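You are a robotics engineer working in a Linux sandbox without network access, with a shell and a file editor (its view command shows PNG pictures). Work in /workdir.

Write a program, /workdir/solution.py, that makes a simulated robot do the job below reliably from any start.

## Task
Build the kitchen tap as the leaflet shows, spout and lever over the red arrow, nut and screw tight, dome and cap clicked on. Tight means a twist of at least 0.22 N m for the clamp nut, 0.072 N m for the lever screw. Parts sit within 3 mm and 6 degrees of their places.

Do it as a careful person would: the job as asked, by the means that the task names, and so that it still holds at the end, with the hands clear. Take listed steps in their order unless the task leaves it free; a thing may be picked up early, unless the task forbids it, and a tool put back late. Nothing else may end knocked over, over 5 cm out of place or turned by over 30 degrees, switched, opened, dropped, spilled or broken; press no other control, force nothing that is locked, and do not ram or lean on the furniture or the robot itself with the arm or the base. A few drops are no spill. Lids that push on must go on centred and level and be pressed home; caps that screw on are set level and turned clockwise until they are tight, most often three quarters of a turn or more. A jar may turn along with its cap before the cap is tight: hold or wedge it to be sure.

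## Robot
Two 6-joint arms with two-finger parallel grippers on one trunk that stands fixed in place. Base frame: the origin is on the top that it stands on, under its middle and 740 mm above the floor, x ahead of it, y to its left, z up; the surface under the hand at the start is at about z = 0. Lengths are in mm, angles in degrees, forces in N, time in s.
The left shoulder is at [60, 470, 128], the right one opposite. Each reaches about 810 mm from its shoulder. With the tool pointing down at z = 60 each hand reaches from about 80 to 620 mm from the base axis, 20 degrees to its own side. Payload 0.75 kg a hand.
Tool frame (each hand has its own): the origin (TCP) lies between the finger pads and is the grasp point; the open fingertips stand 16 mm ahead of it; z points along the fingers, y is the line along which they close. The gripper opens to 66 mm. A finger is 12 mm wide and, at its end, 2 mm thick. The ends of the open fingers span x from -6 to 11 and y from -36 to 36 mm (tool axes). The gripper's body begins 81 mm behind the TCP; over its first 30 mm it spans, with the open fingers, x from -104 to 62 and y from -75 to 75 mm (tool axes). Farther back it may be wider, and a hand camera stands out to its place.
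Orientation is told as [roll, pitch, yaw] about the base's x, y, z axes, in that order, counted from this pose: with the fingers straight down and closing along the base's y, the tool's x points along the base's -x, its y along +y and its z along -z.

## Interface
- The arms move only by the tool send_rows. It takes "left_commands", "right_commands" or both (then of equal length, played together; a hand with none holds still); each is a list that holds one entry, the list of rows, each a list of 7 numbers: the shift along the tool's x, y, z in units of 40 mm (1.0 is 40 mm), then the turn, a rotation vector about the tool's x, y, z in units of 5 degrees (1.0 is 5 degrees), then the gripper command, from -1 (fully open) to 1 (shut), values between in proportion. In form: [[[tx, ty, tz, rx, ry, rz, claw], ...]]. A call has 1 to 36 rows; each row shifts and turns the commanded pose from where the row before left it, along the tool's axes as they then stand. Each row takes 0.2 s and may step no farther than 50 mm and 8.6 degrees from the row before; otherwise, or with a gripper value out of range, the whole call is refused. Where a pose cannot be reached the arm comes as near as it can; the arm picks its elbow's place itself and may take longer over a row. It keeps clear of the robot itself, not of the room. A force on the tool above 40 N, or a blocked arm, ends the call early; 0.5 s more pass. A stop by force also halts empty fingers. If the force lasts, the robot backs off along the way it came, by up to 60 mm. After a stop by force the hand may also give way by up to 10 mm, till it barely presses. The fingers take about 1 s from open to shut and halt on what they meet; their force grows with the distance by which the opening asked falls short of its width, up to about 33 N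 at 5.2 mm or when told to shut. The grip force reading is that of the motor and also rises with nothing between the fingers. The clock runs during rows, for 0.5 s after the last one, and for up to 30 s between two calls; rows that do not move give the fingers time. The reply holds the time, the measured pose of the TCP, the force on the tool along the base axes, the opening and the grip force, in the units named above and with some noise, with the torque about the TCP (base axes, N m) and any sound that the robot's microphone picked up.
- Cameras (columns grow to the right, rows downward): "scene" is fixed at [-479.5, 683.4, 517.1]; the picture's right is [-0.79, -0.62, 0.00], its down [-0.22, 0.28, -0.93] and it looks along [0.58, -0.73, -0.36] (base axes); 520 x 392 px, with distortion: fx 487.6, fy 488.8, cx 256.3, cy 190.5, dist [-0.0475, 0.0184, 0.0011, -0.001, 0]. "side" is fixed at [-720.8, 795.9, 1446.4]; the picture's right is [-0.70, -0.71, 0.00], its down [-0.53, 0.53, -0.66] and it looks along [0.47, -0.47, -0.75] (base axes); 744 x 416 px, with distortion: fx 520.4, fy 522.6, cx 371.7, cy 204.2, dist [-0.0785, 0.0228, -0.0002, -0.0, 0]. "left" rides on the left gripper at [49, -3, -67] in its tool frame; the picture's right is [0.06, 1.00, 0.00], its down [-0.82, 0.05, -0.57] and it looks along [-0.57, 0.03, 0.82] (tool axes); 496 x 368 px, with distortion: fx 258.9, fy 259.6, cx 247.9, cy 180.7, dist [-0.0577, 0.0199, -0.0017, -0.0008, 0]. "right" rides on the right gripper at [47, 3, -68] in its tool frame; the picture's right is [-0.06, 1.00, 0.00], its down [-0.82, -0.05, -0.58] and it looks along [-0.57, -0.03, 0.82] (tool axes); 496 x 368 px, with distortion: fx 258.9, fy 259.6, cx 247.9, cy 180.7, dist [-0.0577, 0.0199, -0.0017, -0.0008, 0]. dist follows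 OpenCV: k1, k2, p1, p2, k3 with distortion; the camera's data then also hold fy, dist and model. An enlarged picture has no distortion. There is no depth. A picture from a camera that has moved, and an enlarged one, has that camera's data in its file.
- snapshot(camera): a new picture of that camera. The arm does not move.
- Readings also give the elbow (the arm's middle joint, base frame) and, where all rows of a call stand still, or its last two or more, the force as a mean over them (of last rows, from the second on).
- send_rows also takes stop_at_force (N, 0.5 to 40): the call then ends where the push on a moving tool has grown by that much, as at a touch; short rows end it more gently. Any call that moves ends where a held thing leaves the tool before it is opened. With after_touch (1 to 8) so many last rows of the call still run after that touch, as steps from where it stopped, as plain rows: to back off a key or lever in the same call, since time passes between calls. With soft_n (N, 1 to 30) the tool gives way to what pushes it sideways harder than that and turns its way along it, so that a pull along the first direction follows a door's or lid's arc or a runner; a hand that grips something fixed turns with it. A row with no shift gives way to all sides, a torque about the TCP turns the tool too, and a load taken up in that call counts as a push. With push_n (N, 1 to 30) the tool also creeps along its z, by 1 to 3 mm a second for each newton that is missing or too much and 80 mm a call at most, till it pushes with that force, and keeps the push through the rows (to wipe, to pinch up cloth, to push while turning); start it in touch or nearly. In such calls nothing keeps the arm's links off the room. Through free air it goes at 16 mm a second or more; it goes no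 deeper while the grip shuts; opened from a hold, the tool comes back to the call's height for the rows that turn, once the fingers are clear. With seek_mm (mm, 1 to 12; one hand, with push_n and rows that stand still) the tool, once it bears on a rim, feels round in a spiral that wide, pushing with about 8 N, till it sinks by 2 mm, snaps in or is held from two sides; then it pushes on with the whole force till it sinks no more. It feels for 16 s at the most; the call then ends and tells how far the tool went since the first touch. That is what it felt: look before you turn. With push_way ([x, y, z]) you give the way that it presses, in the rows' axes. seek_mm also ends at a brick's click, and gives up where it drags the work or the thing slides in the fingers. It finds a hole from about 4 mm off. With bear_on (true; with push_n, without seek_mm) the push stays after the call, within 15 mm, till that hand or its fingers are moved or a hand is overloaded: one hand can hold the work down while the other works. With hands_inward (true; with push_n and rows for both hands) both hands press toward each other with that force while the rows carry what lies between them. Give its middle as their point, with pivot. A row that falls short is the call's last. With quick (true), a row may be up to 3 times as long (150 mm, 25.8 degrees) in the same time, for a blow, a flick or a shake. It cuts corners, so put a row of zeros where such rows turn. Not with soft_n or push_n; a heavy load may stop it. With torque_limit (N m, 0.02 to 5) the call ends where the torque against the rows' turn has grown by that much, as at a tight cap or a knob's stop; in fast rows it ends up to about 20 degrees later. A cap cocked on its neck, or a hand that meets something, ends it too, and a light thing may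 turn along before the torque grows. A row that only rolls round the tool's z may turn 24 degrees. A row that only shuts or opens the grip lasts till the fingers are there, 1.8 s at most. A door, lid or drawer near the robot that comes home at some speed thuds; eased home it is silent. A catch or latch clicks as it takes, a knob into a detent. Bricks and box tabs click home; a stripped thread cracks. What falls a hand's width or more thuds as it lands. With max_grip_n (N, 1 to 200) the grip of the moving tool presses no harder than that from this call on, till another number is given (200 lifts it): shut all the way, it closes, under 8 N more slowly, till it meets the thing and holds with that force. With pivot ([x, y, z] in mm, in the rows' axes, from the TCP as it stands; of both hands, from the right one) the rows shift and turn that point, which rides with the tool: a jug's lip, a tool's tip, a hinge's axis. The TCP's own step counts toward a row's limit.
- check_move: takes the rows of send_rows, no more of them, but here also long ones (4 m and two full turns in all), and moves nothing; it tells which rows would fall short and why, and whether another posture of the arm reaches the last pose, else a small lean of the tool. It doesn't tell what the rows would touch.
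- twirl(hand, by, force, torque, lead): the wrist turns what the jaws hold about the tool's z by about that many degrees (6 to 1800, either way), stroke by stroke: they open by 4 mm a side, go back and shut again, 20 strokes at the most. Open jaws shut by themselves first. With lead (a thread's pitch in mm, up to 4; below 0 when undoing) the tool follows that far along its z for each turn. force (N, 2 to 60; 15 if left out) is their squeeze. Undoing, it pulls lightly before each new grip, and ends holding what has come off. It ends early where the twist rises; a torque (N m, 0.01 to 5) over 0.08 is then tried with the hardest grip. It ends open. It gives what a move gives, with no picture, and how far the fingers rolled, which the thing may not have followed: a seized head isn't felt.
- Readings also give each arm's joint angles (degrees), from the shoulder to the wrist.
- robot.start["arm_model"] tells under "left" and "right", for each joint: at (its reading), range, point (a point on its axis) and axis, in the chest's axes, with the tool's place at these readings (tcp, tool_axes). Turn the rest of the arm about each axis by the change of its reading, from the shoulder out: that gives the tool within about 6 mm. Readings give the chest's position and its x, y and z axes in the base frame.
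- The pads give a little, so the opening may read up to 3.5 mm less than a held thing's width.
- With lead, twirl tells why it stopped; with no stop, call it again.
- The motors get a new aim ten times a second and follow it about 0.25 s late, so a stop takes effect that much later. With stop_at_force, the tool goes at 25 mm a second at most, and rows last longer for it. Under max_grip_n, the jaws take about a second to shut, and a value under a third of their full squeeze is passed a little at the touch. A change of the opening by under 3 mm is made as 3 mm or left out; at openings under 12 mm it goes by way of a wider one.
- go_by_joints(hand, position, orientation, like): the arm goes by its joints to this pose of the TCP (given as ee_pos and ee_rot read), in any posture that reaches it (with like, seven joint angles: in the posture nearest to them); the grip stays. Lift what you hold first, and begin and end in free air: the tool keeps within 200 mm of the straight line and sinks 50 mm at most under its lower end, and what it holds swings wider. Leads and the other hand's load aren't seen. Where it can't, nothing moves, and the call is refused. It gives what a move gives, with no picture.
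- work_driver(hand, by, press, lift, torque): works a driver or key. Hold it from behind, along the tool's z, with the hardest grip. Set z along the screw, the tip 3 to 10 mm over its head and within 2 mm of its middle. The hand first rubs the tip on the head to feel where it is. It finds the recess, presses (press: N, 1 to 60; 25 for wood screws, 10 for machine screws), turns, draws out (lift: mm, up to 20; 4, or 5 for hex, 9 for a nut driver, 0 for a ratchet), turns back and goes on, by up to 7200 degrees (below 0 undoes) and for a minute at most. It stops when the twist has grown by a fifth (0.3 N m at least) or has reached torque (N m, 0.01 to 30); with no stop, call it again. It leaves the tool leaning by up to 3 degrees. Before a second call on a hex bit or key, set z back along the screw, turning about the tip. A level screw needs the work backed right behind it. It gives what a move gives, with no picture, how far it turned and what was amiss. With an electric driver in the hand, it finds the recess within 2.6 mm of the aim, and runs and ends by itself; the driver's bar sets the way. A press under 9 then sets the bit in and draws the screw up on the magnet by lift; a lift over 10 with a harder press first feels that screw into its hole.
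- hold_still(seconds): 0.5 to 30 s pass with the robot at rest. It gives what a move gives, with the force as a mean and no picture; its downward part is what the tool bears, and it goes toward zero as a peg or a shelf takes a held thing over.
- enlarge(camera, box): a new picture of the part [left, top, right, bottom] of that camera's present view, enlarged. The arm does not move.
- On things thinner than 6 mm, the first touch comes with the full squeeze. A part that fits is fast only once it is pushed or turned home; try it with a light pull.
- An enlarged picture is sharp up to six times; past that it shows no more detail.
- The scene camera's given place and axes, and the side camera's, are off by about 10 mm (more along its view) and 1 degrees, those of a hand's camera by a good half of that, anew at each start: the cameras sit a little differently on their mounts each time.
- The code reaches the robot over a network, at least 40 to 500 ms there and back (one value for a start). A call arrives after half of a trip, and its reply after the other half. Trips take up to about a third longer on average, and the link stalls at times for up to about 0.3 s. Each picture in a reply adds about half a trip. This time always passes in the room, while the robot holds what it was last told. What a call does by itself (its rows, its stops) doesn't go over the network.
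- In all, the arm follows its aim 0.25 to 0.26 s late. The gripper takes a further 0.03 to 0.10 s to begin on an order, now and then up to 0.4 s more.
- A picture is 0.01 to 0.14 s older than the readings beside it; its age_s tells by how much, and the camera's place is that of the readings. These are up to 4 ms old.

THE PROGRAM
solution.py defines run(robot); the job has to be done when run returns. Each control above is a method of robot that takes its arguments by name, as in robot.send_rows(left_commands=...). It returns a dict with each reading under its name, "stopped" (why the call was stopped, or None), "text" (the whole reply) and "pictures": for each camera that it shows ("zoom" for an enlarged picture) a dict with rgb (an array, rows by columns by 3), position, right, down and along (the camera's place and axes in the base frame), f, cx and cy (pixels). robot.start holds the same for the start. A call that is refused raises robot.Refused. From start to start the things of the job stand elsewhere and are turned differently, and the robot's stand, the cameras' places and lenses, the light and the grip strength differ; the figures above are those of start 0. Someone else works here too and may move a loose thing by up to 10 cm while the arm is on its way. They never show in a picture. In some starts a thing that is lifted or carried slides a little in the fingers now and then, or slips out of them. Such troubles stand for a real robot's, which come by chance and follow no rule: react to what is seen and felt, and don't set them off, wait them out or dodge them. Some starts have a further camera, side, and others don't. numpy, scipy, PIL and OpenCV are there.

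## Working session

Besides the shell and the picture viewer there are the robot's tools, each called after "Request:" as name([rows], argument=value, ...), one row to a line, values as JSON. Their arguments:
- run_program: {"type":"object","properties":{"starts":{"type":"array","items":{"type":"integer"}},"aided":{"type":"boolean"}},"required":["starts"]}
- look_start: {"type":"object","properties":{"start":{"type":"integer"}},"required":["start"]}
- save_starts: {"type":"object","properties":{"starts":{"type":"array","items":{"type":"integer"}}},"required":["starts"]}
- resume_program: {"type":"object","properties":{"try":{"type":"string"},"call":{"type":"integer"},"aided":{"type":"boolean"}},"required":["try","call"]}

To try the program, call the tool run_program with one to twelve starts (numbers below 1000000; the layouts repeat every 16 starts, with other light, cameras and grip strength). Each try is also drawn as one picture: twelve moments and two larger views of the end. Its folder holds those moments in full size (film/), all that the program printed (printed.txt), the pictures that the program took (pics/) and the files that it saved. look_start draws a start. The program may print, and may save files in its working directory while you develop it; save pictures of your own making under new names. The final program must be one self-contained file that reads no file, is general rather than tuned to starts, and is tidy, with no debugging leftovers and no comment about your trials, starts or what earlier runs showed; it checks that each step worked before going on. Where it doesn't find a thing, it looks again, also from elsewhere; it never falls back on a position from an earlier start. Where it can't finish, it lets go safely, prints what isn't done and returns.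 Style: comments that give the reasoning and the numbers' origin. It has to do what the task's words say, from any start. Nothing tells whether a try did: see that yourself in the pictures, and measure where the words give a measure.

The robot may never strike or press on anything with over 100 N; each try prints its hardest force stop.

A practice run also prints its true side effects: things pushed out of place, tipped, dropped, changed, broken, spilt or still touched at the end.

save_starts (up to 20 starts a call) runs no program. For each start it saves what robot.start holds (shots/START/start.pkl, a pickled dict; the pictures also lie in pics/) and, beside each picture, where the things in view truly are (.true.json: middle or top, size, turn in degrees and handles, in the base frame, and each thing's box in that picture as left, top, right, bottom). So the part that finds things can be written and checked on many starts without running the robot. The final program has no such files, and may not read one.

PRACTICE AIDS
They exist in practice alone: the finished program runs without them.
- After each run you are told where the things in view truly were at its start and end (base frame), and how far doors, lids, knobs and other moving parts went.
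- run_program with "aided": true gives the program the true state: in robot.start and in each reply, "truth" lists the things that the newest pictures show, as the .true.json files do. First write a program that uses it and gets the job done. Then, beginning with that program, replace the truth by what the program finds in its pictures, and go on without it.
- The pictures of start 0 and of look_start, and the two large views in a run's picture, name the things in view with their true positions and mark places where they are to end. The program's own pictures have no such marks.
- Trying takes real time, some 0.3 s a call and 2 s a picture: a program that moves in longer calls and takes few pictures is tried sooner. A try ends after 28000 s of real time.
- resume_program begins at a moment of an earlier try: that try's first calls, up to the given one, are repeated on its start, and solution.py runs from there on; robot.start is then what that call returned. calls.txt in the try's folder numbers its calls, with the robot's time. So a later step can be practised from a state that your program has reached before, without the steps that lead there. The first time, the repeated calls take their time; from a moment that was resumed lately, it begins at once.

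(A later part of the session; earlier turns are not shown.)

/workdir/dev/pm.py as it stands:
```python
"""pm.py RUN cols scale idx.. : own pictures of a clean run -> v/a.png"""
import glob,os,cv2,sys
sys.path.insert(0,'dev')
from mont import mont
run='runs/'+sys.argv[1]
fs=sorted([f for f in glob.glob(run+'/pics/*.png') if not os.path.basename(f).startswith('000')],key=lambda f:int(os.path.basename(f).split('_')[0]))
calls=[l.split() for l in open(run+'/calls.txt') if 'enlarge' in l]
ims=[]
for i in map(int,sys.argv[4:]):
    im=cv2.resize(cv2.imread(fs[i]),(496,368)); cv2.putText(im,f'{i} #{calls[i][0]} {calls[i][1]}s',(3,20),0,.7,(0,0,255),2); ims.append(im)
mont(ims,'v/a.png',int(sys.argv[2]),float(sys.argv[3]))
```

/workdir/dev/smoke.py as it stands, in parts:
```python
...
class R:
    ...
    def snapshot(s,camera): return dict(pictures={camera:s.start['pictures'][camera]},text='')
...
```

View /workdir/v/a.png

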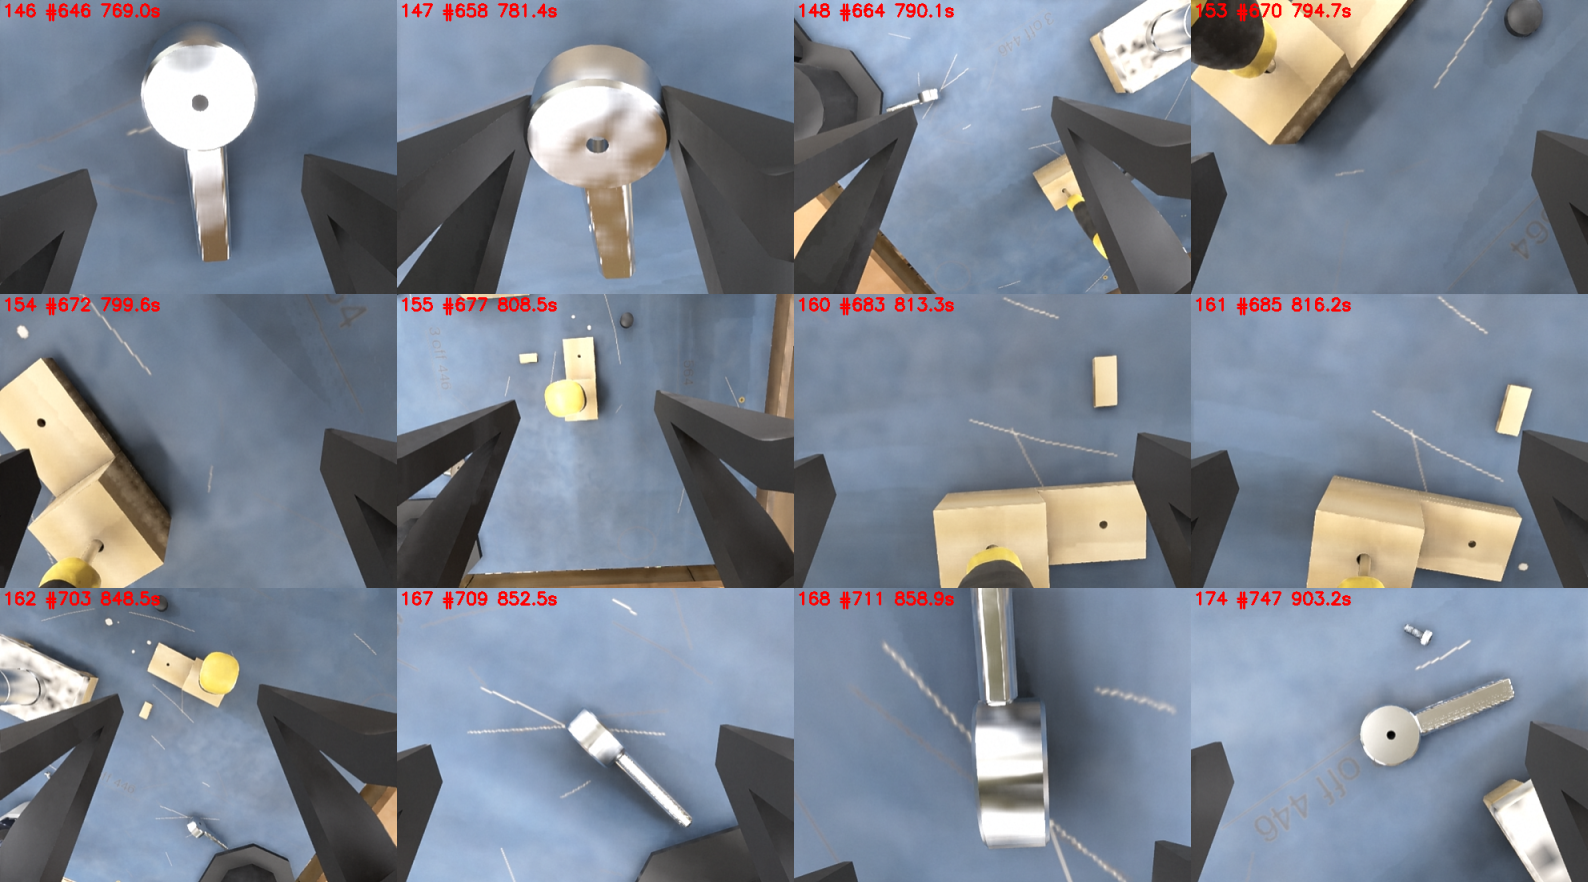

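```bash
cd /workdir; cat > solution.py <<'EOF'
def run(robot):
    s = robot.start
    print({k: s[k] for k in s if "ee_pos" in k or "joint" in k})
    for cam in ("scene", "right", "left"):
        for t in robot.snapshot(camera=cam).get("truth", []):
            if t["name"] in ("cross screwdriver", "tap lever"):
                print(cam, t)
EOF
sed -n 1,150p src/75_survey.py; cat src/72_bench.py
```

```text
# ---------------------------------------------------------------- finding the parts

LYING = [0.7, 0.7, 10, 10, 10, 1.5]  # how far a part on the bench may be from a guess: degrees, then mm
LEANING = [5, 5, 10, 10, 10, 3]


def same_way(part, T, like):
    """Of the poses in which the part looks the same as in T, the one turned most like the other."""
    angle = swing(T[:3, 2], T[:3, 0], like[:3, 0])
    return T @ turn(Z * (angle - (wrap(angle, part.period) if part.period else 0)))


def over(place, part, T):
    """A pose shifted level till the part's mark is over a place."""
    return shift((place - apply(T, part.mark)) * [1, 1, 0]) @ T


def fit_screw(view, guesses, reach):
    """A lying screw's edges mirror the bench, but its thread and facets stand out as a patch of fine detail."""
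    view = view.reduced(guesses[0][:3, 3], SCREW.detail)
    overlay = Overlay(view, view.camera, SCREW.outline, view.fingers())
    span, shown = int(reach / SCREW.detail), 1 - overlay.hidden
    detail = cv2.GaussianBlur(((overlay.image - cv2.GaussianBlur(overlay.image, (0, 0), 1.2)) ** 2).sum(-1), (0, 0), 1)
    detail = np.pad(detail / (detail + 36 * max(0.1, np.median(detail))), span)
    likeness, best = 0, guesses[0]
    for T in guesses:
        drawn = view.mask_of([apply(overlay.to_camera @ T, solid) for solid in SCREW.solids])
        apart = cv2.distanceTransform(1 - drawn, cv2.DIST_L2, 3)
        core, ground = (apart < 1.5) * shown, (np.abs(apart - 6) < 4) * shown
        if core.sum() > 400:  # a third of it
            x, y, w, h = cv2.boundingRect(core | ground)
            pattern = (core / core.sum() - ground / ground.sum())[y:y + h, x:x + w].astype(np.float32)
            votes = cv2.matchTemplate(detail[y:y + h + 2 * span, x:x + w + 2 * span], pattern, cv2.TM_CCORR)
            _, score, _, at = cv2.minMaxLoc(votes)
            if score > likeness:
                mark = apply(T, SCREW.mark)
                likeness, best = score, over(view.on_level(view.project(mark) + at - span, mark[2]), SCREW, T)
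    fit = refine([overlay], best, best, [0.7, 0.7, 4, 0.5, 0.5, 0.5], (3, 2, 1.5))
    return fit._replace(share=min(1.4 * likeness, fit.share + 0.2))  # scaled to match the other parts' shares


def stripes(view, poses):
    """How plainly the spout's tube shows at each pose: its back mirrors the ceiling, its flanks the bench."""
    light, scores = np.where(view.fingers(SPOUT), np.nan, np.log(view.smooth()[..., 0] + 3)), []
    for T in poses:
        tube = T @ SPOUT.pieces[1].frame
        spine = apply(tube, grid(0, 0, np.arange(50, 170, 4)))
        sight = unit(view.camera[:3, 3] - spine)
        back, aside = spine + 10 * unit(sight + Z), unit(np.cross(tube[:3, 2], sight))
        at = view.project(back[:, None] + aside[:, None] * np.arange(-11.5, 12)[:, None]).astype(np.float32)
        left, near, far, right = cv2.remap(light, at, None, cv2.INTER_LINEAR, borderValue=np.nan).reshape(-1, 4, 6).mean(2).T
        contrast = np.tanh(2 * (near - left)) + np.tanh(2 * (far - right))
        scores.append(np.nansum(contrast) / 2 / len(spine))
    return np.array(scores)


def swung(part, T, yaws):
    """The pose turned by each of these angles about the upright through the part's mark."""
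    return [over(apply(T, part.mark), part, turn(Z * yaw) @ T) for yaw in yaws]


def aimed(view, T, reach):
    """The spout's pose, turned onto the stripe of its tube; the outline alone may settle on a highlight."""
    poses = swung(SPOUT, T, np.arange(-reach, reach + 0.1, 0.5))
    scores = stripes(view, poses)
    return poses[scores.argmax()] if scores.max() > 0.3 else None


def swivel(view, home):
    """How far the spout is swung on the tap, or None. Its stripe lies a little to one side; its edges do not."""
    if (T := aimed(view, home, 45)) is None:
        return None
    view = view.reduced(home[:3, 3], 0.8)
    overlay = Overlay(view, view.camera, SPOUT.pieces[1].outline, view.fingers(SPOUT))

    def edges(yaw):
        _, at, normals, _ = overlay.lay(home @ turn(Z * yaw))
        columns, rows = np.round(at).astype(int).T
        return overlay.edge_maps[direction_of(normals), rows, columns].sum()

    return max(heading(inv(home) @ T) + np.arange(-2.5, 2.6, 0.25), key=edges)


def right_way_round(view, T):
    """The cap's pose, turned over if need be: one face has a bore, and seen edge on, the other one bulges."""
    def bench_over_top(P):
        crown, wall = (view.mask_of([apply(inv(view.camera) @ P, piece.hull)]) for piece in (CROWN, CAP.pieces[0]))
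        return tint(view)[crown > wall].sum() / ((crown > wall).sum() + 1)

    towards = unit(apply(inv(T), view.camera[:3, 3]))[2]
    open_side, shut_side = [T, T @ lying(8.5, 180)][::1 if towards < 0 else -1]
    if abs(towards) < 0.25:
        return min(open_side, shut_side, key=bench_over_top)
    return open_side if fit_part(view, BORE, [open_side], 1.5, np.ones(6)).share > 0.5 else shut_side


def with_heading(view, part, T):
    """The pose, if the picture also shows which way the part points, or else None."""
    if part is CAP:
        return right_way_round(view, T)
    if part.toppled(T):
        return T
    if part is SPOUT:
        return aimed(view, T, 15)
    if part is CARTRIDGE:
        poses = [T @ turn(Z * yaw) for yaw in range(0, 360, 90)]  # the stem is square
        keys = [view.mask_of([apply(inv(view.camera) @ P, part.solids[-1])]) for P in poses]
        redness = np.array([(key * (np.log(view.smooth() + 3) @ RED)).sum() / (key.sum() + 1) for key in keys])
        return poses[redness.argmax()] if redness.max() > max(0, np.sort(redness)[-2]) + 0.2 else None
    if part is LEVER:
        counts = [fit_part(view, part, [T @ turn(Z * yaw)], 1, LYING).count for yaw in (0, 120, 240)]
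        return T if counts[0] > max(counts[1:]) + 18 else None
    return T


def fit_lying(view, part, guesses):
    if part is SCREW:
        return fit_screw(view, guesses, 10)
    reach, spread = (0.8 * part.span, LEANING) if part.toppled(guesses[0]) else (10, LYING)
    if part is SPOUT and spread is LYING:
        guesses = [guesses[k] for k in np.argsort(-stripes(view, guesses))[:6]]
    fit = fit_part(view, part, guesses, reach, LYING)
    return max([fit] + [fit_part(view, part, [shift(Z * rise) @ fit.pose], 5, spread) for rise in (-3, 3)], key=worth)


def fit_leaning(view, part, T):
    """The pose of a part that lies about as in T, but has one side up on something."""
    level = T[2, 3] - part.span * lean(T) / 115  # a part that tips on its rim rises by its radius times the angle
    tilts = [shift(Z * (level + part.span * angle / 115)) @ turn(compass(way) * angle)
             for angle in (8, 16) for way in range(0, 360, 30)]
    guesses = [over(apply(T, part.mark), part, tilt @ turn(Z * heading(T))) for tilt in tilts]
    fit = max((fit_part(view, part, guesses[k::3], 15, LEANING) for k in range(3)), key=worth)
    return fit_part(view, part, [fit.pose @ turn(Z * yaw) for yaw in (0, -5, 5, -10, 10)], 3, LEANING)


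def best_of(view, fits):
    """The part whose fit is best, and that fit. Parts are taken to lean only if none fits well as it is."""
    if max(fit.share for _, fit in fits) < 0.7:
        leaning = [(part, fit_leaning(view, part, fit.pose)) for part, fit in fits if lean(fit.pose) < 45]
        fits = fits + [(part, fit) for part, fit in leaning if fit.share > 0.7]
    return max(fits, key=lambda item: item[1].share * (item[1].count > 20))


def identify(view, place, parts, lost=None):
    """Which of these parts lies at a place, and how, or None. The rings are much alike, so the best match counts."""
    def fit_as(part, rests):
        long = part in (SPOUT, LEVER) or 45 < lean(rests[0]) < 135
        yaws = range(0, 360, 5) if long else range(0, part.period or 1, 10)


# ---------------------------------------------------------------- the bench, from many pictures

BENCH_CORNER, BENCH_SIZE = np.array([-40, -560]), np.array([760, 1120])  # as far as the arms reach
CUBE = np.array([5, 5, 8])  # the grain of the map of obstacles
TALLEST = 216  # the driver in its holder; only the leaflet is higher
LEAFLET_SIDE, LEAFLET_TOP, LEAFLET_SLOPE = 212, 266, 0.56  # an A3 sheet that leans back by 30 degrees


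def tint(view):
    """The ratio of blue to red, which shadows hardly change."""
    r, _, b = np.log(view.smooth() + 3).transpose(2, 0, 1)
    return b - r


def carve(views, cubes, known):
    """For each cube, how many pictures show the bare bench through it, and how many an unknown thing."""
    votes = np.zeros((3, len(cubes)), np.uint8)
    for arm in {view.arm for view in views}:
        own = [view for view in views if view.arm is arm]
        counts, tints = np.histogram(np.concatenate([tint(v)[v.fingers() == 0] for v in own]), np.arange(-1, 1, 0.02))
        bench = tints[ndimage.gaussian_filter1d(counts * 1.0, 3).argmax()]
        for view in own:
            bare = np.abs(tint(view) - bench) < 0.17  # half of the way to grey
            kind = np.where(cv2.erode(cv2.medianBlur(bare.astype(np.uint8), 5), None), 1, 2)
            solids = [apply(inv(view.camera), solid) for solid in known]
            covered = view.mask_of([solid for solid in solids if solid[:, 2].min() > 20])
            kind[(view.fingers() | cv2.dilate(covered, None, iterations=4)) > 0] = 0
            for first in range(0, len(cubes), 50000):  # in batches, to save memory
                at = np.round(view.project(cubes[first:first + 50000])).astype(int)
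                seen = np.flatnonzero(view.shows(at))
                votes[kind[at[seen, 1], at[seen, 0]], first + seen] += 1
    return votes[1:]


def find_leaflet(floor, bare, covered):
    """The middle of the leaflet's foot, with x to its back: a line with bare bench before and beside it."""
    patch = grid(*[np.arange(-55, 56) * CUBE[0]] * 2, 0).reshape(111, 111, 3)
    options = []
    for yaw in range(0, 360, 2):
        behind, along, _ = np.moveaxis(patch @ rot(Z * yaw), -1, 0)
        under, round_it = ((np.abs(along) < LEAFLET_SIDE + more) & (behind > -more) & (behind < 40) for more in (0, 30))
        round_it &= ~under
        votes = cv2.filter2D(covered * 1.0 - bare, -1, under / under.sum() - round_it / round_it.sum(),
                             borderType=cv2.BORDER_CONSTANT) * (floor @ compass(yaw) > 0)  # it faces the robot
        options.append((votes.max(), yaw, shift(floor.reshape(-1, 3)[votes.argmax()]) @ turn(Z * yaw)))
    score, _, foot = max(options)
    return foot if score > 1.2 else None  # a perfect match has 2


def map_clutter(views, known, body):
    """Points on all that stands on the bench besides the known solids and the robot, and where parts can lie."""
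    axes = [np.arange(low, high, step) for low, high, step in
            zip(np.r_[BENCH_CORNER, 0], np.r_[BENCH_CORNER + BENCH_SIZE, TALLEST + 1], CUBE)]
    cubes = grid(*axes).reshape(*map(len, axes), 3)
    through, stopped = carve(views, cubes.reshape(-1, 3), known).reshape(2, *cubes.shape[:3])
    filled, floor = through <= stopped / 8, cubes[:, :, 0]  # one picture in nine may err; what none shows is filled
    bare = ~filled[..., 0]
    top = cv2.fillConvexPoly(np.zeros(bare.shape, np.uint8), cv2.convexHull(np.argwhere(bare)[:, ::-1]), 1) > 0
    wall = grid(floor[top, 0].max(), axes[1][::4], np.arange(0, 700, 20))  # may stand right behind the bench
    top = ndimage.binary_erosion(top, iterations=3) & (Room(body * [1, 1, 0]).distance(floor) > 20)
    leaflet, face = find_leaflet(floor, bare, ~bare & (stopped[..., 0] > 0)), np.zeros((0, 3))
    if leaflet is not None:
        face = grid(0, np.linspace(-LEAFLET_SIDE, LEAFLET_SIDE, 54), np.linspace(0, LEAFLET_TOP, 36))
        face = apply(leaflet, face + X * face[:, 2:] * LEAFLET_SLOPE)
        behind, along, _ = np.moveaxis(apply(inv(leaflet), floor), -1, 0)
        top &= (behind < -8) | (np.abs(along) > LEAFLET_SIDE + 10 + np.where(bare, 0, behind / 2))
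    filled[..., 0] &= top & ndimage.binary_closing(~bare & (stopped[..., 0] > 0), iterations=3)  # also under a part
    for level in range(1, filled.shape[2]):  # nothing floats, or juts out past its own foot
        filled[..., level] &= filled[..., 0] & ndimage.binary_dilation(filled[..., level - 1])
    # Paint marks are flat, but carve no better than low blocks. Both are sunk a little, so that they
    # keep parts from being put there, yet not fingers from coming down. What is under 20 mm wide counts so.
    solid = filled & ndimage.binary_opening(filled[..., 0], np.ones((5, 5)))[..., None]
    return np.vstack([wall, face, cubes[solid & ~ndimage.binary_erosion(solid)], floor[filled[..., 0]] - 3 * Z]), top


def edge_field(image, seen):
    """Each pixel's edge as a vector at twice its angle, so that light on dark adds to dark on light."""
    dy, dx = (cv2.Sobel(image, -1, *d) / 8 for d in ((1, 0), (0, 1)))
    xx, xy, yy = (np.einsum("ijk,ijk->ij", a, b) for a, b in ((dx, dx), (dx, dy), (dy, dy)))
    strongest = cv2.dilate(xx + yy, None) + 25 * max(0.5, np.median((xx + yy)[seen]))
    return np.dstack([xx - yy, 2 * xy]) / strongest[..., None]


def specks(image, seen):
    """How far each pixel is unlike its surroundings, and how far darker, which paint and scratches never are."""
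    around = cv2.medianBlur(image.astype(np.uint8), 27) + 0.5
    off = (image - around) / (around.mean(-1, keepdims=True) + 2)
    return np.dstack([3 * np.linalg.norm(off, axis=-1), -6 * off.mean(-1)]).clip(0, 1)


def laid_over(views, measure, height):
    """The mean of a measure over pictures warped as if from straight above, a pixel to the mm.

    They agree only on what lies at the height for which they are warped.
    """
    total = np.zeros((*BENCH_SIZE, 3), np.float32)
    for view in views:
        corners = view.on_level(grid((0, 1), (0, 1), 0)[:, :2] * view.size, height)[:, :2] - BENCH_CORNER
        low, high = (c.clip(0, BENCH_SIZE - 1).astype(int) for c in (corners.min(0), corners.max(0)))
        lens = np.c_[X * view.f, Y * view.f, np.r_[view.centre, 1]]
        warp = lens @ inv(view.camera)[:3] @ shift(np.r_[BENCH_CORNER + low, height])[:, [1, 0, 3]]
        flat, seen = (cv2.warpPerspective(image, warp, (high + 1 - low)[::-1], flags=cv2.WARP_INVERSE_MAP | cv2.INTER_LINEAR)
                      for image in (view.smooth(), 255 - 255 * view.fingers()))
        seen = cv2.erode(seen, None) == 255
        if seen.any():
            total[low[0]:high[0] + 1, low[1]:high[1] + 1] += np.dstack([measure(flat, seen), seen]) * seen[..., None]
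    return cv2.split(total[..., :2] / (total[..., 2:] + 0.2))


def likelihood(views, part, rest):
    """For each place on the bench, how much it looks as if the part lay there so."""
    def weighed(field, *kernels):
        return [cv2.filter2D(layer, -1, kernel) for layer, kernel in zip(field, kernels)]

    (x, y), votes = np.mgrid[-32:33, -32:33], 0
    if part is SCREW:  # a speck of 19 by 7 mm with some shadow, on plain ground
        field = laid_over(views, specks, rest[2, 3])
        for c, s, _ in compass(np.arange(0, 180, 20)):
            off = np.hypot((np.abs(x * c + y * s) - 6).clip(0), y * c - x * s)
            core, wider, ground = (m / m.sum() for m in (off < 3.5, off < 5.5, np.abs(off - 8.5) < 2.5))
            unlike, darker = weighed(field, core - 1.5 * ground, wider - ground)
            votes = np.maximum(votes, np.minimum(unlike, 0.4) + 2 * np.minimum(darker, 0.15))
        return votes
    rims = [(np.linalg.norm(piece.rim[0], axis=1).mean(), apply(rest, Z * piece.high)[2])
            for piece in part.pieces if "top" in piece.edges and len(piece.corners) >= 12]
    for radius, height in rims:
        ring, twice = np.exp(-0.5 * (np.hypot(x, y) - radius) ** 2), 2 * np.arctan2(y, x)
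        votes += sum(weighed(laid_over(views, edge_field, height), ring * np.cos(twice), ring * np.sin(twice)))
    return votes / sum(2 * np.pi * radius for radius, _ in rims)


def likely_places(views, part, levels, least=0.4):
    """Scores and places where the part may lie. True places mostly score over 0.65."""
    for level, rest in itertools.product(levels, part.rests):
        votes = likelihood(views, part, shift(Z * level) @ rest)
        for at in np.argwhere((votes > least) & (votes == cv2.dilate(votes, np.ones((21, 21))))):
            yield votes[tuple(at)], np.r_[BENCH_CORNER + at, level]


def changed_places(views, known, room):
    """Scores and places where the bench was bare, but no longer is."""
    floor = grid(*[np.arange(low, low + size, 5) for low, size in zip(BENCH_CORNER, BENCH_SIZE)], 12)
    through, stopped = carve(views, floor, known)
    votes = cv2.GaussianBlur(((stopped > through) & (room.distance(floor) > 18)).reshape(BENCH_SIZE // 5) * 0.65, (0, 0), 2)
    for at in np.flatnonzero((votes > 0.18) & (votes == cv2.dilate(votes, np.ones((7, 7))))):  # the cap gives 0.25
        yield votes.flat[at], floor[at] * [1, 1, 0]
```

Request:
resume_program(try="062_start249", call=684, aided=true)

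```text
start 249: the program ran to its end; ended at 816 s after 3 calls; force stops 0; side effects: none; picture: runs/063_start249/film.png
truly, at the start (base frame, mm): base ring middle [292.0, 344.0, 5.0], turned -173.0 degrees; tap spout middle [343.0, 175.0, 28.0], turned 99.0 degrees; slip ring middle [210.0, 318.0, 15.0], turned -96.0 degrees; tap cartridge middle [132.0, 116.0, 33.0], turned 13.0 degrees; tap lever middle [260.0, -262.0, 7.0], turned 161.0 degrees; clamp nut middle [175.0, -65.0, 7.0], turned -102.0 degrees; dome cover middle [155.0, -220.0, 12.0], turned 180.0 degrees; lever screw middle [113.0, 9.0, 3.0], turned -95.0 degrees; lever cap middle [493.0, -64.0, 5.0], turned -9.0 degrees; cross screwdriver middle [409.0, -184.0, 106.0], turned 92.0 degrees; leaflet middle [550.0, 300.0, 133.0], turned -81.0 degrees
truly, at the end (base frame, mm): base ring middle [279.0, 60.0, 55.0], turned -121.0 degrees; tap spout middle [279.0, 144.0, 101.0], turned -90.0 degrees; slip ring middle [280.0, 61.0, 109.0], turned -52.0 degrees; tap cartridge middle [280.0, 59.0, 124.0], turned -90.0 degrees; tap lever middle [146.0, -329.0, 15.0], turned 72.0 degrees; clamp nut middle [280.0, 60.0, 122.0], turned 17.0 degrees; dome cover middle [280.0, 60.0, 124.0], turned -147.0 degrees; lever screw middle [113.0, 9.0, 3.0], turned -95.0 degrees; lever cap middle [493.0, -64.0, 5.0], turned -9.0 degrees; cross screwdriver middle [409.0, -184.0, 106.0], turned 92.0 degrees; leaflet middle [550.0, 300.0, 133.0], turned -81.0 degrees
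{'left_ee_pos': [311.3, 433.7, 313.8], 'left_joint angles': [8.5, -21.8, 0.0, 95.6, -0.3, 99.9, 0.3], 'right_ee_pos': [327.1, -189.2, 204.5], 'right_joint angles': [41.2, 12.2, 0.0, 79.9, 10.3, 98.2, 27.1], "right joints allow a turn about the tool's z of": [140.0, -200.0]}
scene {'name': 'tap lever', 'centre': [146.0, -329.0, 15.0], 'size': [103.0, 37.0, 18.0], 'yaw': 72.0, 'tilt': 90, 'foot_top_z': [-10.0, 40.0]}
scene {'name': 'cross screwdriver', 'centre': [409.0, -184.0, 106.0], 'size': [204.0, 34.0, 31.0], 'yaw': 92.0, 'tilt': 88, 'foot_top_z': [4.0, 209.0], 'handles': [[410.0, -187.0, 163.0]]}
right {'name': 'tap lever', 'centre': [146.0, -329.0, 15.0], 'size': [103.0, 37.0, 18.0], 'yaw': 72.0, 'tilt': 90, 'foot_top_z': [-10.0, 40.0]}
right {'name': 'cross screwdriver', 'centre': [409.0, -184.0, 106.0], 'size': [204.0, 34.0, 31.0], 'yaw': 92.0, 'tilt': 88, 'foot_top_z': [4.0, 209.0], 'handles': [[410.0, -187.0, 163.0]]}
left {'name': 'tap lever', 'centre': [146.0, -329.0, 15.0], 'size': [103.0, 37.0, 18.0], 'yaw': 72.0, 'tilt': 90, 'foot_top_z': [-10.0, 40.0]}
left {'name': 'cross screwdriver', 'centre': [409.0, -184.0, 106.0], 'size': [204.0, 34.0, 31.0], 'yaw': 92.0, 'tilt': 88, 'foot_top_z': [4.0, 209.0], 'handles': [[410.0, -187.0, 163.0]]}
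```

Request:
resume_program(try="062_start249", call=698, aided=true)

```text
start 249: the program ran to its end; ended at 839 s after 3 calls; force stops 0; side effects: none; picture: runs/064_start249/film.png
truly, at the start (base frame, mm): base ring middle [292.0, 344.0, 5.0], turned -173.0 degrees; tap spout middle [343.0, 175.0, 28.0], turned 99.0 degrees; slip ring middle [210.0, 318.0, 15.0], turned -96.0 degrees; tap cartridge middle [132.0, 116.0, 33.0], turned 13.0 degrees; tap lever middle [260.0, -262.0, 7.0], turned 161.0 degrees; clamp nut middle [175.0, -65.0, 7.0], turned -102.0 degrees; dome cover middle [155.0, -220.0, 12.0], turned 180.0 degrees; lever screw middle [113.0, 9.0, 3.0], turned -95.0 degrees; lever cap middle [493.0, -64.0, 5.0], turned -9.0 degrees; cross screwdriver middle [409.0, -184.0, 106.0], turned 92.0 degrees; leaflet middle [550.0, 300.0, 133.0], turned -81.0 degrees
truly, at the end (base frame, mm): base ring middle [279.0, 60.0, 55.0], turned -121.0 degrees; tap spout middle [279.0, 144.0, 101.0], turned -90.0 degrees; slip ring middle [280.0, 61.0, 109.0], turned -52.0 degrees; tap cartridge middle [280.0, 59.0, 124.0], turned -90.0 degrees; tap lever middle [146.0, -329.0, 15.0], turned 72.0 degrees; dome cover middle [280.0, 60.0, 124.0], turned -147.0 degrees; lever screw middle [113.0, 9.0, 3.0], turned -95.0 degrees; lever cap middle [493.0, -64.0, 5.0], turned -9.0 degrees; cross screwdriver middle [409.0, -184.0, 106.0], turned 92.0 degrees; leaflet middle [550.0, 300.0, 133.0], turned -81.0 degrees
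{'left_ee_pos': [311.3, 433.7, 313.8], 'left_joint angles': [8.5, -21.8, 0.0, 95.6, -0.3, 99.9, 0.3], 'right_ee_pos': [344.5, -115.6, 15.4], 'right_joint angles': [58.2, 17.1, 0.0, 119.5, -53.5, 19.9, -100.5], "right joints allow a turn about the tool's z of": [270.0, -70.0]}
scene {'name': 'tap lever', 'centre': [146.0, -329.0, 15.0], 'size': [103.0, 37.0, 18.0], 'yaw': 72.0, 'tilt': 90, 'foot_top_z': [-10.0, 40.0]}
scene {'name': 'cross screwdriver', 'centre': [409.0, -184.0, 106.0], 'size': [204.0, 34.0, 31.0], 'yaw': 92.0, 'tilt': 88, 'foot_top_z': [4.0, 209.0], 'handles': [[410.0, -187.0, 163.0]]}
right {'name': 'tap lever', 'centre': [146.0, -329.0, 15.0], 'size': [103.0, 37.0, 18.0], 'yaw': 72.0, 'tilt': 90, 'foot_top_z': [-10.0, 40.0]}
right {'name': 'cross screwdriver', 'centre': [409.0, -184.0, 106.0], 'size': [204.0, 34.0, 31.0], 'yaw': 92.0, 'tilt': 88, 'foot_top_z': [4.0, 209.0], 'handles': [[410.0, -187.0, 163.0]]}
left {'name': 'tap lever', 'centre': [146.0, -329.0, 15.0], 'size': [103.0, 37.0, 18.0], 'yaw': 72.0, 'tilt': 90, 'foot_top_z': [-10.0, 40.0]}
left {'name': 'cross screwdriver', 'centre': [409.0, -184.0, 106.0], 'size': [204.0, 34.0, 31.0], 'yaw': 92.0, 'tilt': 88, 'foot_top_z': [4.0, 209.0], 'handles': [[410.0, -187.0, 163.0]]}
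```

Request:
resume_program(try="062_start249", call=702, aided=true)

```text
start 249: the program ran to its end; ended at 849 s after 3 calls; force stops 0; side effects: none; picture: runs/065_start249/film.png
truly, at the start (base frame, mm): base ring middle [292.0, 344.0, 5.0], turned -173.0 degrees; tap spout middle [343.0, 175.0, 28.0], turned 99.0 degrees; slip ring middle [210.0, 318.0, 15.0], turned -96.0 degrees; tap cartridge middle [132.0, 116.0, 33.0], turned 13.0 degrees; tap lever middle [260.0, -262.0, 7.0], turned 161.0 degrees; clamp nut middle [175.0, -65.0, 7.0], turned -102.0 degrees; dome cover middle [155.0, -220.0, 12.0], turned 180.0 degrees; lever screw middle [113.0, 9.0, 3.0], turned -95.0 degrees; lever cap middle [493.0, -64.0, 5.0], turned -9.0 degrees; cross screwdriver middle [409.0, -184.0, 106.0], turned 92.0 degrees; leaflet middle [550.0, 300.0, 133.0], turned -81.0 degrees
truly, at the end (base frame, mm): base ring middle [279.0, 60.0, 55.0], turned -121.0 degrees; tap spout middle [279.0, 144.0, 101.0], turned -90.0 degrees; slip ring middle [280.0, 61.0, 109.0], turned -52.0 degrees; tap cartridge middle [280.0, 59.0, 124.0], turned -90.0 degrees; tap lever middle [146.0, -329.0, 15.0], turned 72.0 degrees; dome cover middle [280.0, 60.0, 124.0], turned -147.0 degrees; lever screw middle [113.0, 9.0, 3.0], turned -95.0 degrees; lever cap middle [493.0, -64.0, 5.0], turned -9.0 degrees; cross screwdriver middle [411.0, -188.0, 106.0], turned 112.0 degrees; leaflet middle [550.0, 300.0, 133.0], turned -81.0 degrees
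{'left_ee_pos': [311.3, 433.7, 313.8], 'left_joint angles': [8.5, -21.8, 0.0, 95.6, -0.3, 99.9, 0.3], 'right_ee_pos': [377.1, -187.2, 285.9], 'right_joint angles': [42.6, -2.0, 0.0, 84.4, -2.0, 74.6, -166.5], "right joints allow a turn about the tool's z of": [340.0, 0.0]}
scene {'name': 'tap lever', 'centre': [146.0, -329.0, 15.0], 'size': [103.0, 37.0, 18.0], 'yaw': 72.0, 'tilt': 90, 'foot_top_z': [-10.0, 40.0]}
scene {'name': 'cross screwdriver', 'centre': [411.0, -188.0, 106.0], 'size': [204.0, 34.0, 31.0], 'yaw': 112.0, 'tilt': 86, 'foot_top_z': [3.0, 210.0], 'handles': [[413.0, -193.0, 163.0]]}
right {'name': 'tap lever', 'centre': [146.0, -329.0, 15.0], 'size': [103.0, 37.0, 18.0], 'yaw': 72.0, 'tilt': 90, 'foot_top_z': [-10.0, 40.0]}
right {'name': 'cross screwdriver', 'centre': [411.0, -188.0, 106.0], 'size': [204.0, 34.0, 31.0], 'yaw': 112.0, 'tilt': 86, 'foot_top_z': [3.0, 210.0], 'handles': [[413.0, -193.0, 163.0]]}
left {'name': 'tap lever', 'centre': [146.0, -329.0, 15.0], 'size': [103.0, 37.0, 18.0], 'yaw': 72.0, 'tilt': 90, 'foot_top_z': [-10.0, 40.0]}
left {'name': 'cross screwdriver', 'centre': [411.0, -188.0, 106.0], 'size': [204.0, 34.0, 31.0], 'yaw': 112.0, 'tilt': 86, 'foot_top_z': [3.0, 210.0], 'handles': [[413.0, -193.0, 163.0]]}
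```

Request:
resume_program(try="062_start249", call=699, aided=true)

```text
start 249: the program ran to its end; ended at 842 s after 3 calls; force stops 0; side effects: none; picture: runs/066_start249/film.png
truly, at the start (base frame, mm): base ring middle [292.0, 344.0, 5.0], turned -173.0 degrees; tap spout middle [343.0, 175.0, 28.0], turned 99.0 degrees; slip ring middle [210.0, 318.0, 15.0], turned -96.0 degrees; tap cartridge middle [132.0, 116.0, 33.0], turned 13.0 degrees; tap lever middle [260.0, -262.0, 7.0], turned 161.0 degrees; clamp nut middle [175.0, -65.0, 7.0], turned -102.0 degrees; dome cover middle [155.0, -220.0, 12.0], turned 180.0 degrees; lever screw middle [113.0, 9.0, 3.0], turned -95.0 degrees; lever cap middle [493.0, -64.0, 5.0], turned -9.0 degrees; cross screwdriver middle [409.0, -184.0, 106.0], turned 92.0 degrees; leaflet middle [550.0, 300.0, 133.0], turned -81.0 degrees
truly, at the end (base frame, mm): base ring middle [279.0, 60.0, 55.0], turned -121.0 degrees; tap spout middle [279.0, 144.0, 101.0], turned -90.0 degrees; slip ring middle [280.0, 61.0, 109.0], turned -52.0 degrees; tap cartridge middle [280.0, 59.0, 124.0], turned -90.0 degrees; tap lever middle [146.0, -329.0, 15.0], turned 72.0 degrees; dome cover middle [280.0, 60.0, 124.0], turned -147.0 degrees; lever screw middle [113.0, 9.0, 3.0], turned -95.0 degrees; lever cap middle [493.0, -64.0, 5.0], turned -9.0 degrees; cross screwdriver middle [409.0, -184.0, 106.0], turned 92.0 degrees; leaflet middle [550.0, 300.0, 133.0], turned -81.0 degrees
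{'left_ee_pos': [311.3, 433.7, 313.8], 'left_joint angles': [8.5, -21.8, 0.0, 95.6, -0.3, 99.9, 0.3], 'right_ee_pos': [359.1, -137.8, 15.0], 'right_joint angles': [53.6, 15.4, 0.0, 122.8, -57.0, 15.0, -101.5], "right joints allow a turn about the tool's z of": [280.0, -70.0]}
scene {'name': 'tap lever', 'centre': [146.0, -329.0, 15.0], 'size': [103.0, 37.0, 18.0], 'yaw': 72.0, 'tilt': 90, 'foot_top_z': [-10.0, 40.0]}
scene {'name': 'cross screwdriver', 'centre': [409.0, -184.0, 106.0], 'size': [204.0, 34.0, 31.0], 'yaw': 92.0, 'tilt': 88, 'foot_top_z': [4.0, 209.0], 'handles': [[410.0, -187.0, 163.0]]}
right {'name': 'tap lever', 'centre': [146.0, -329.0, 15.0], 'size': [103.0, 37.0, 18.0], 'yaw': 72.0, 'tilt': 90, 'foot_top_z': [-10.0, 40.0]}
right {'name': 'cross screwdriver', 'centre': [409.0, -184.0, 106.0], 'size': [204.0, 34.0, 31.0], 'yaw': 92.0, 'tilt': 88, 'foot_top_z': [4.0, 209.0], 'handles': [[410.0, -187.0, 163.0]]}
left {'name': 'tap lever', 'centre': [146.0, -329.0, 15.0], 'size': [103.0, 37.0, 18.0], 'yaw': 72.0, 'tilt': 90, 'foot_top_z': [-10.0, 40.0]}
left {'name': 'cross screwdriver', 'centre': [409.0, -184.0, 106.0], 'size': [204.0, 34.0, 31.0], 'yaw': 92.0, 'tilt': 88, 'foot_top_z': [4.0, 209.0], 'handles': [[410.0, -187.0, 163.0]]}
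```

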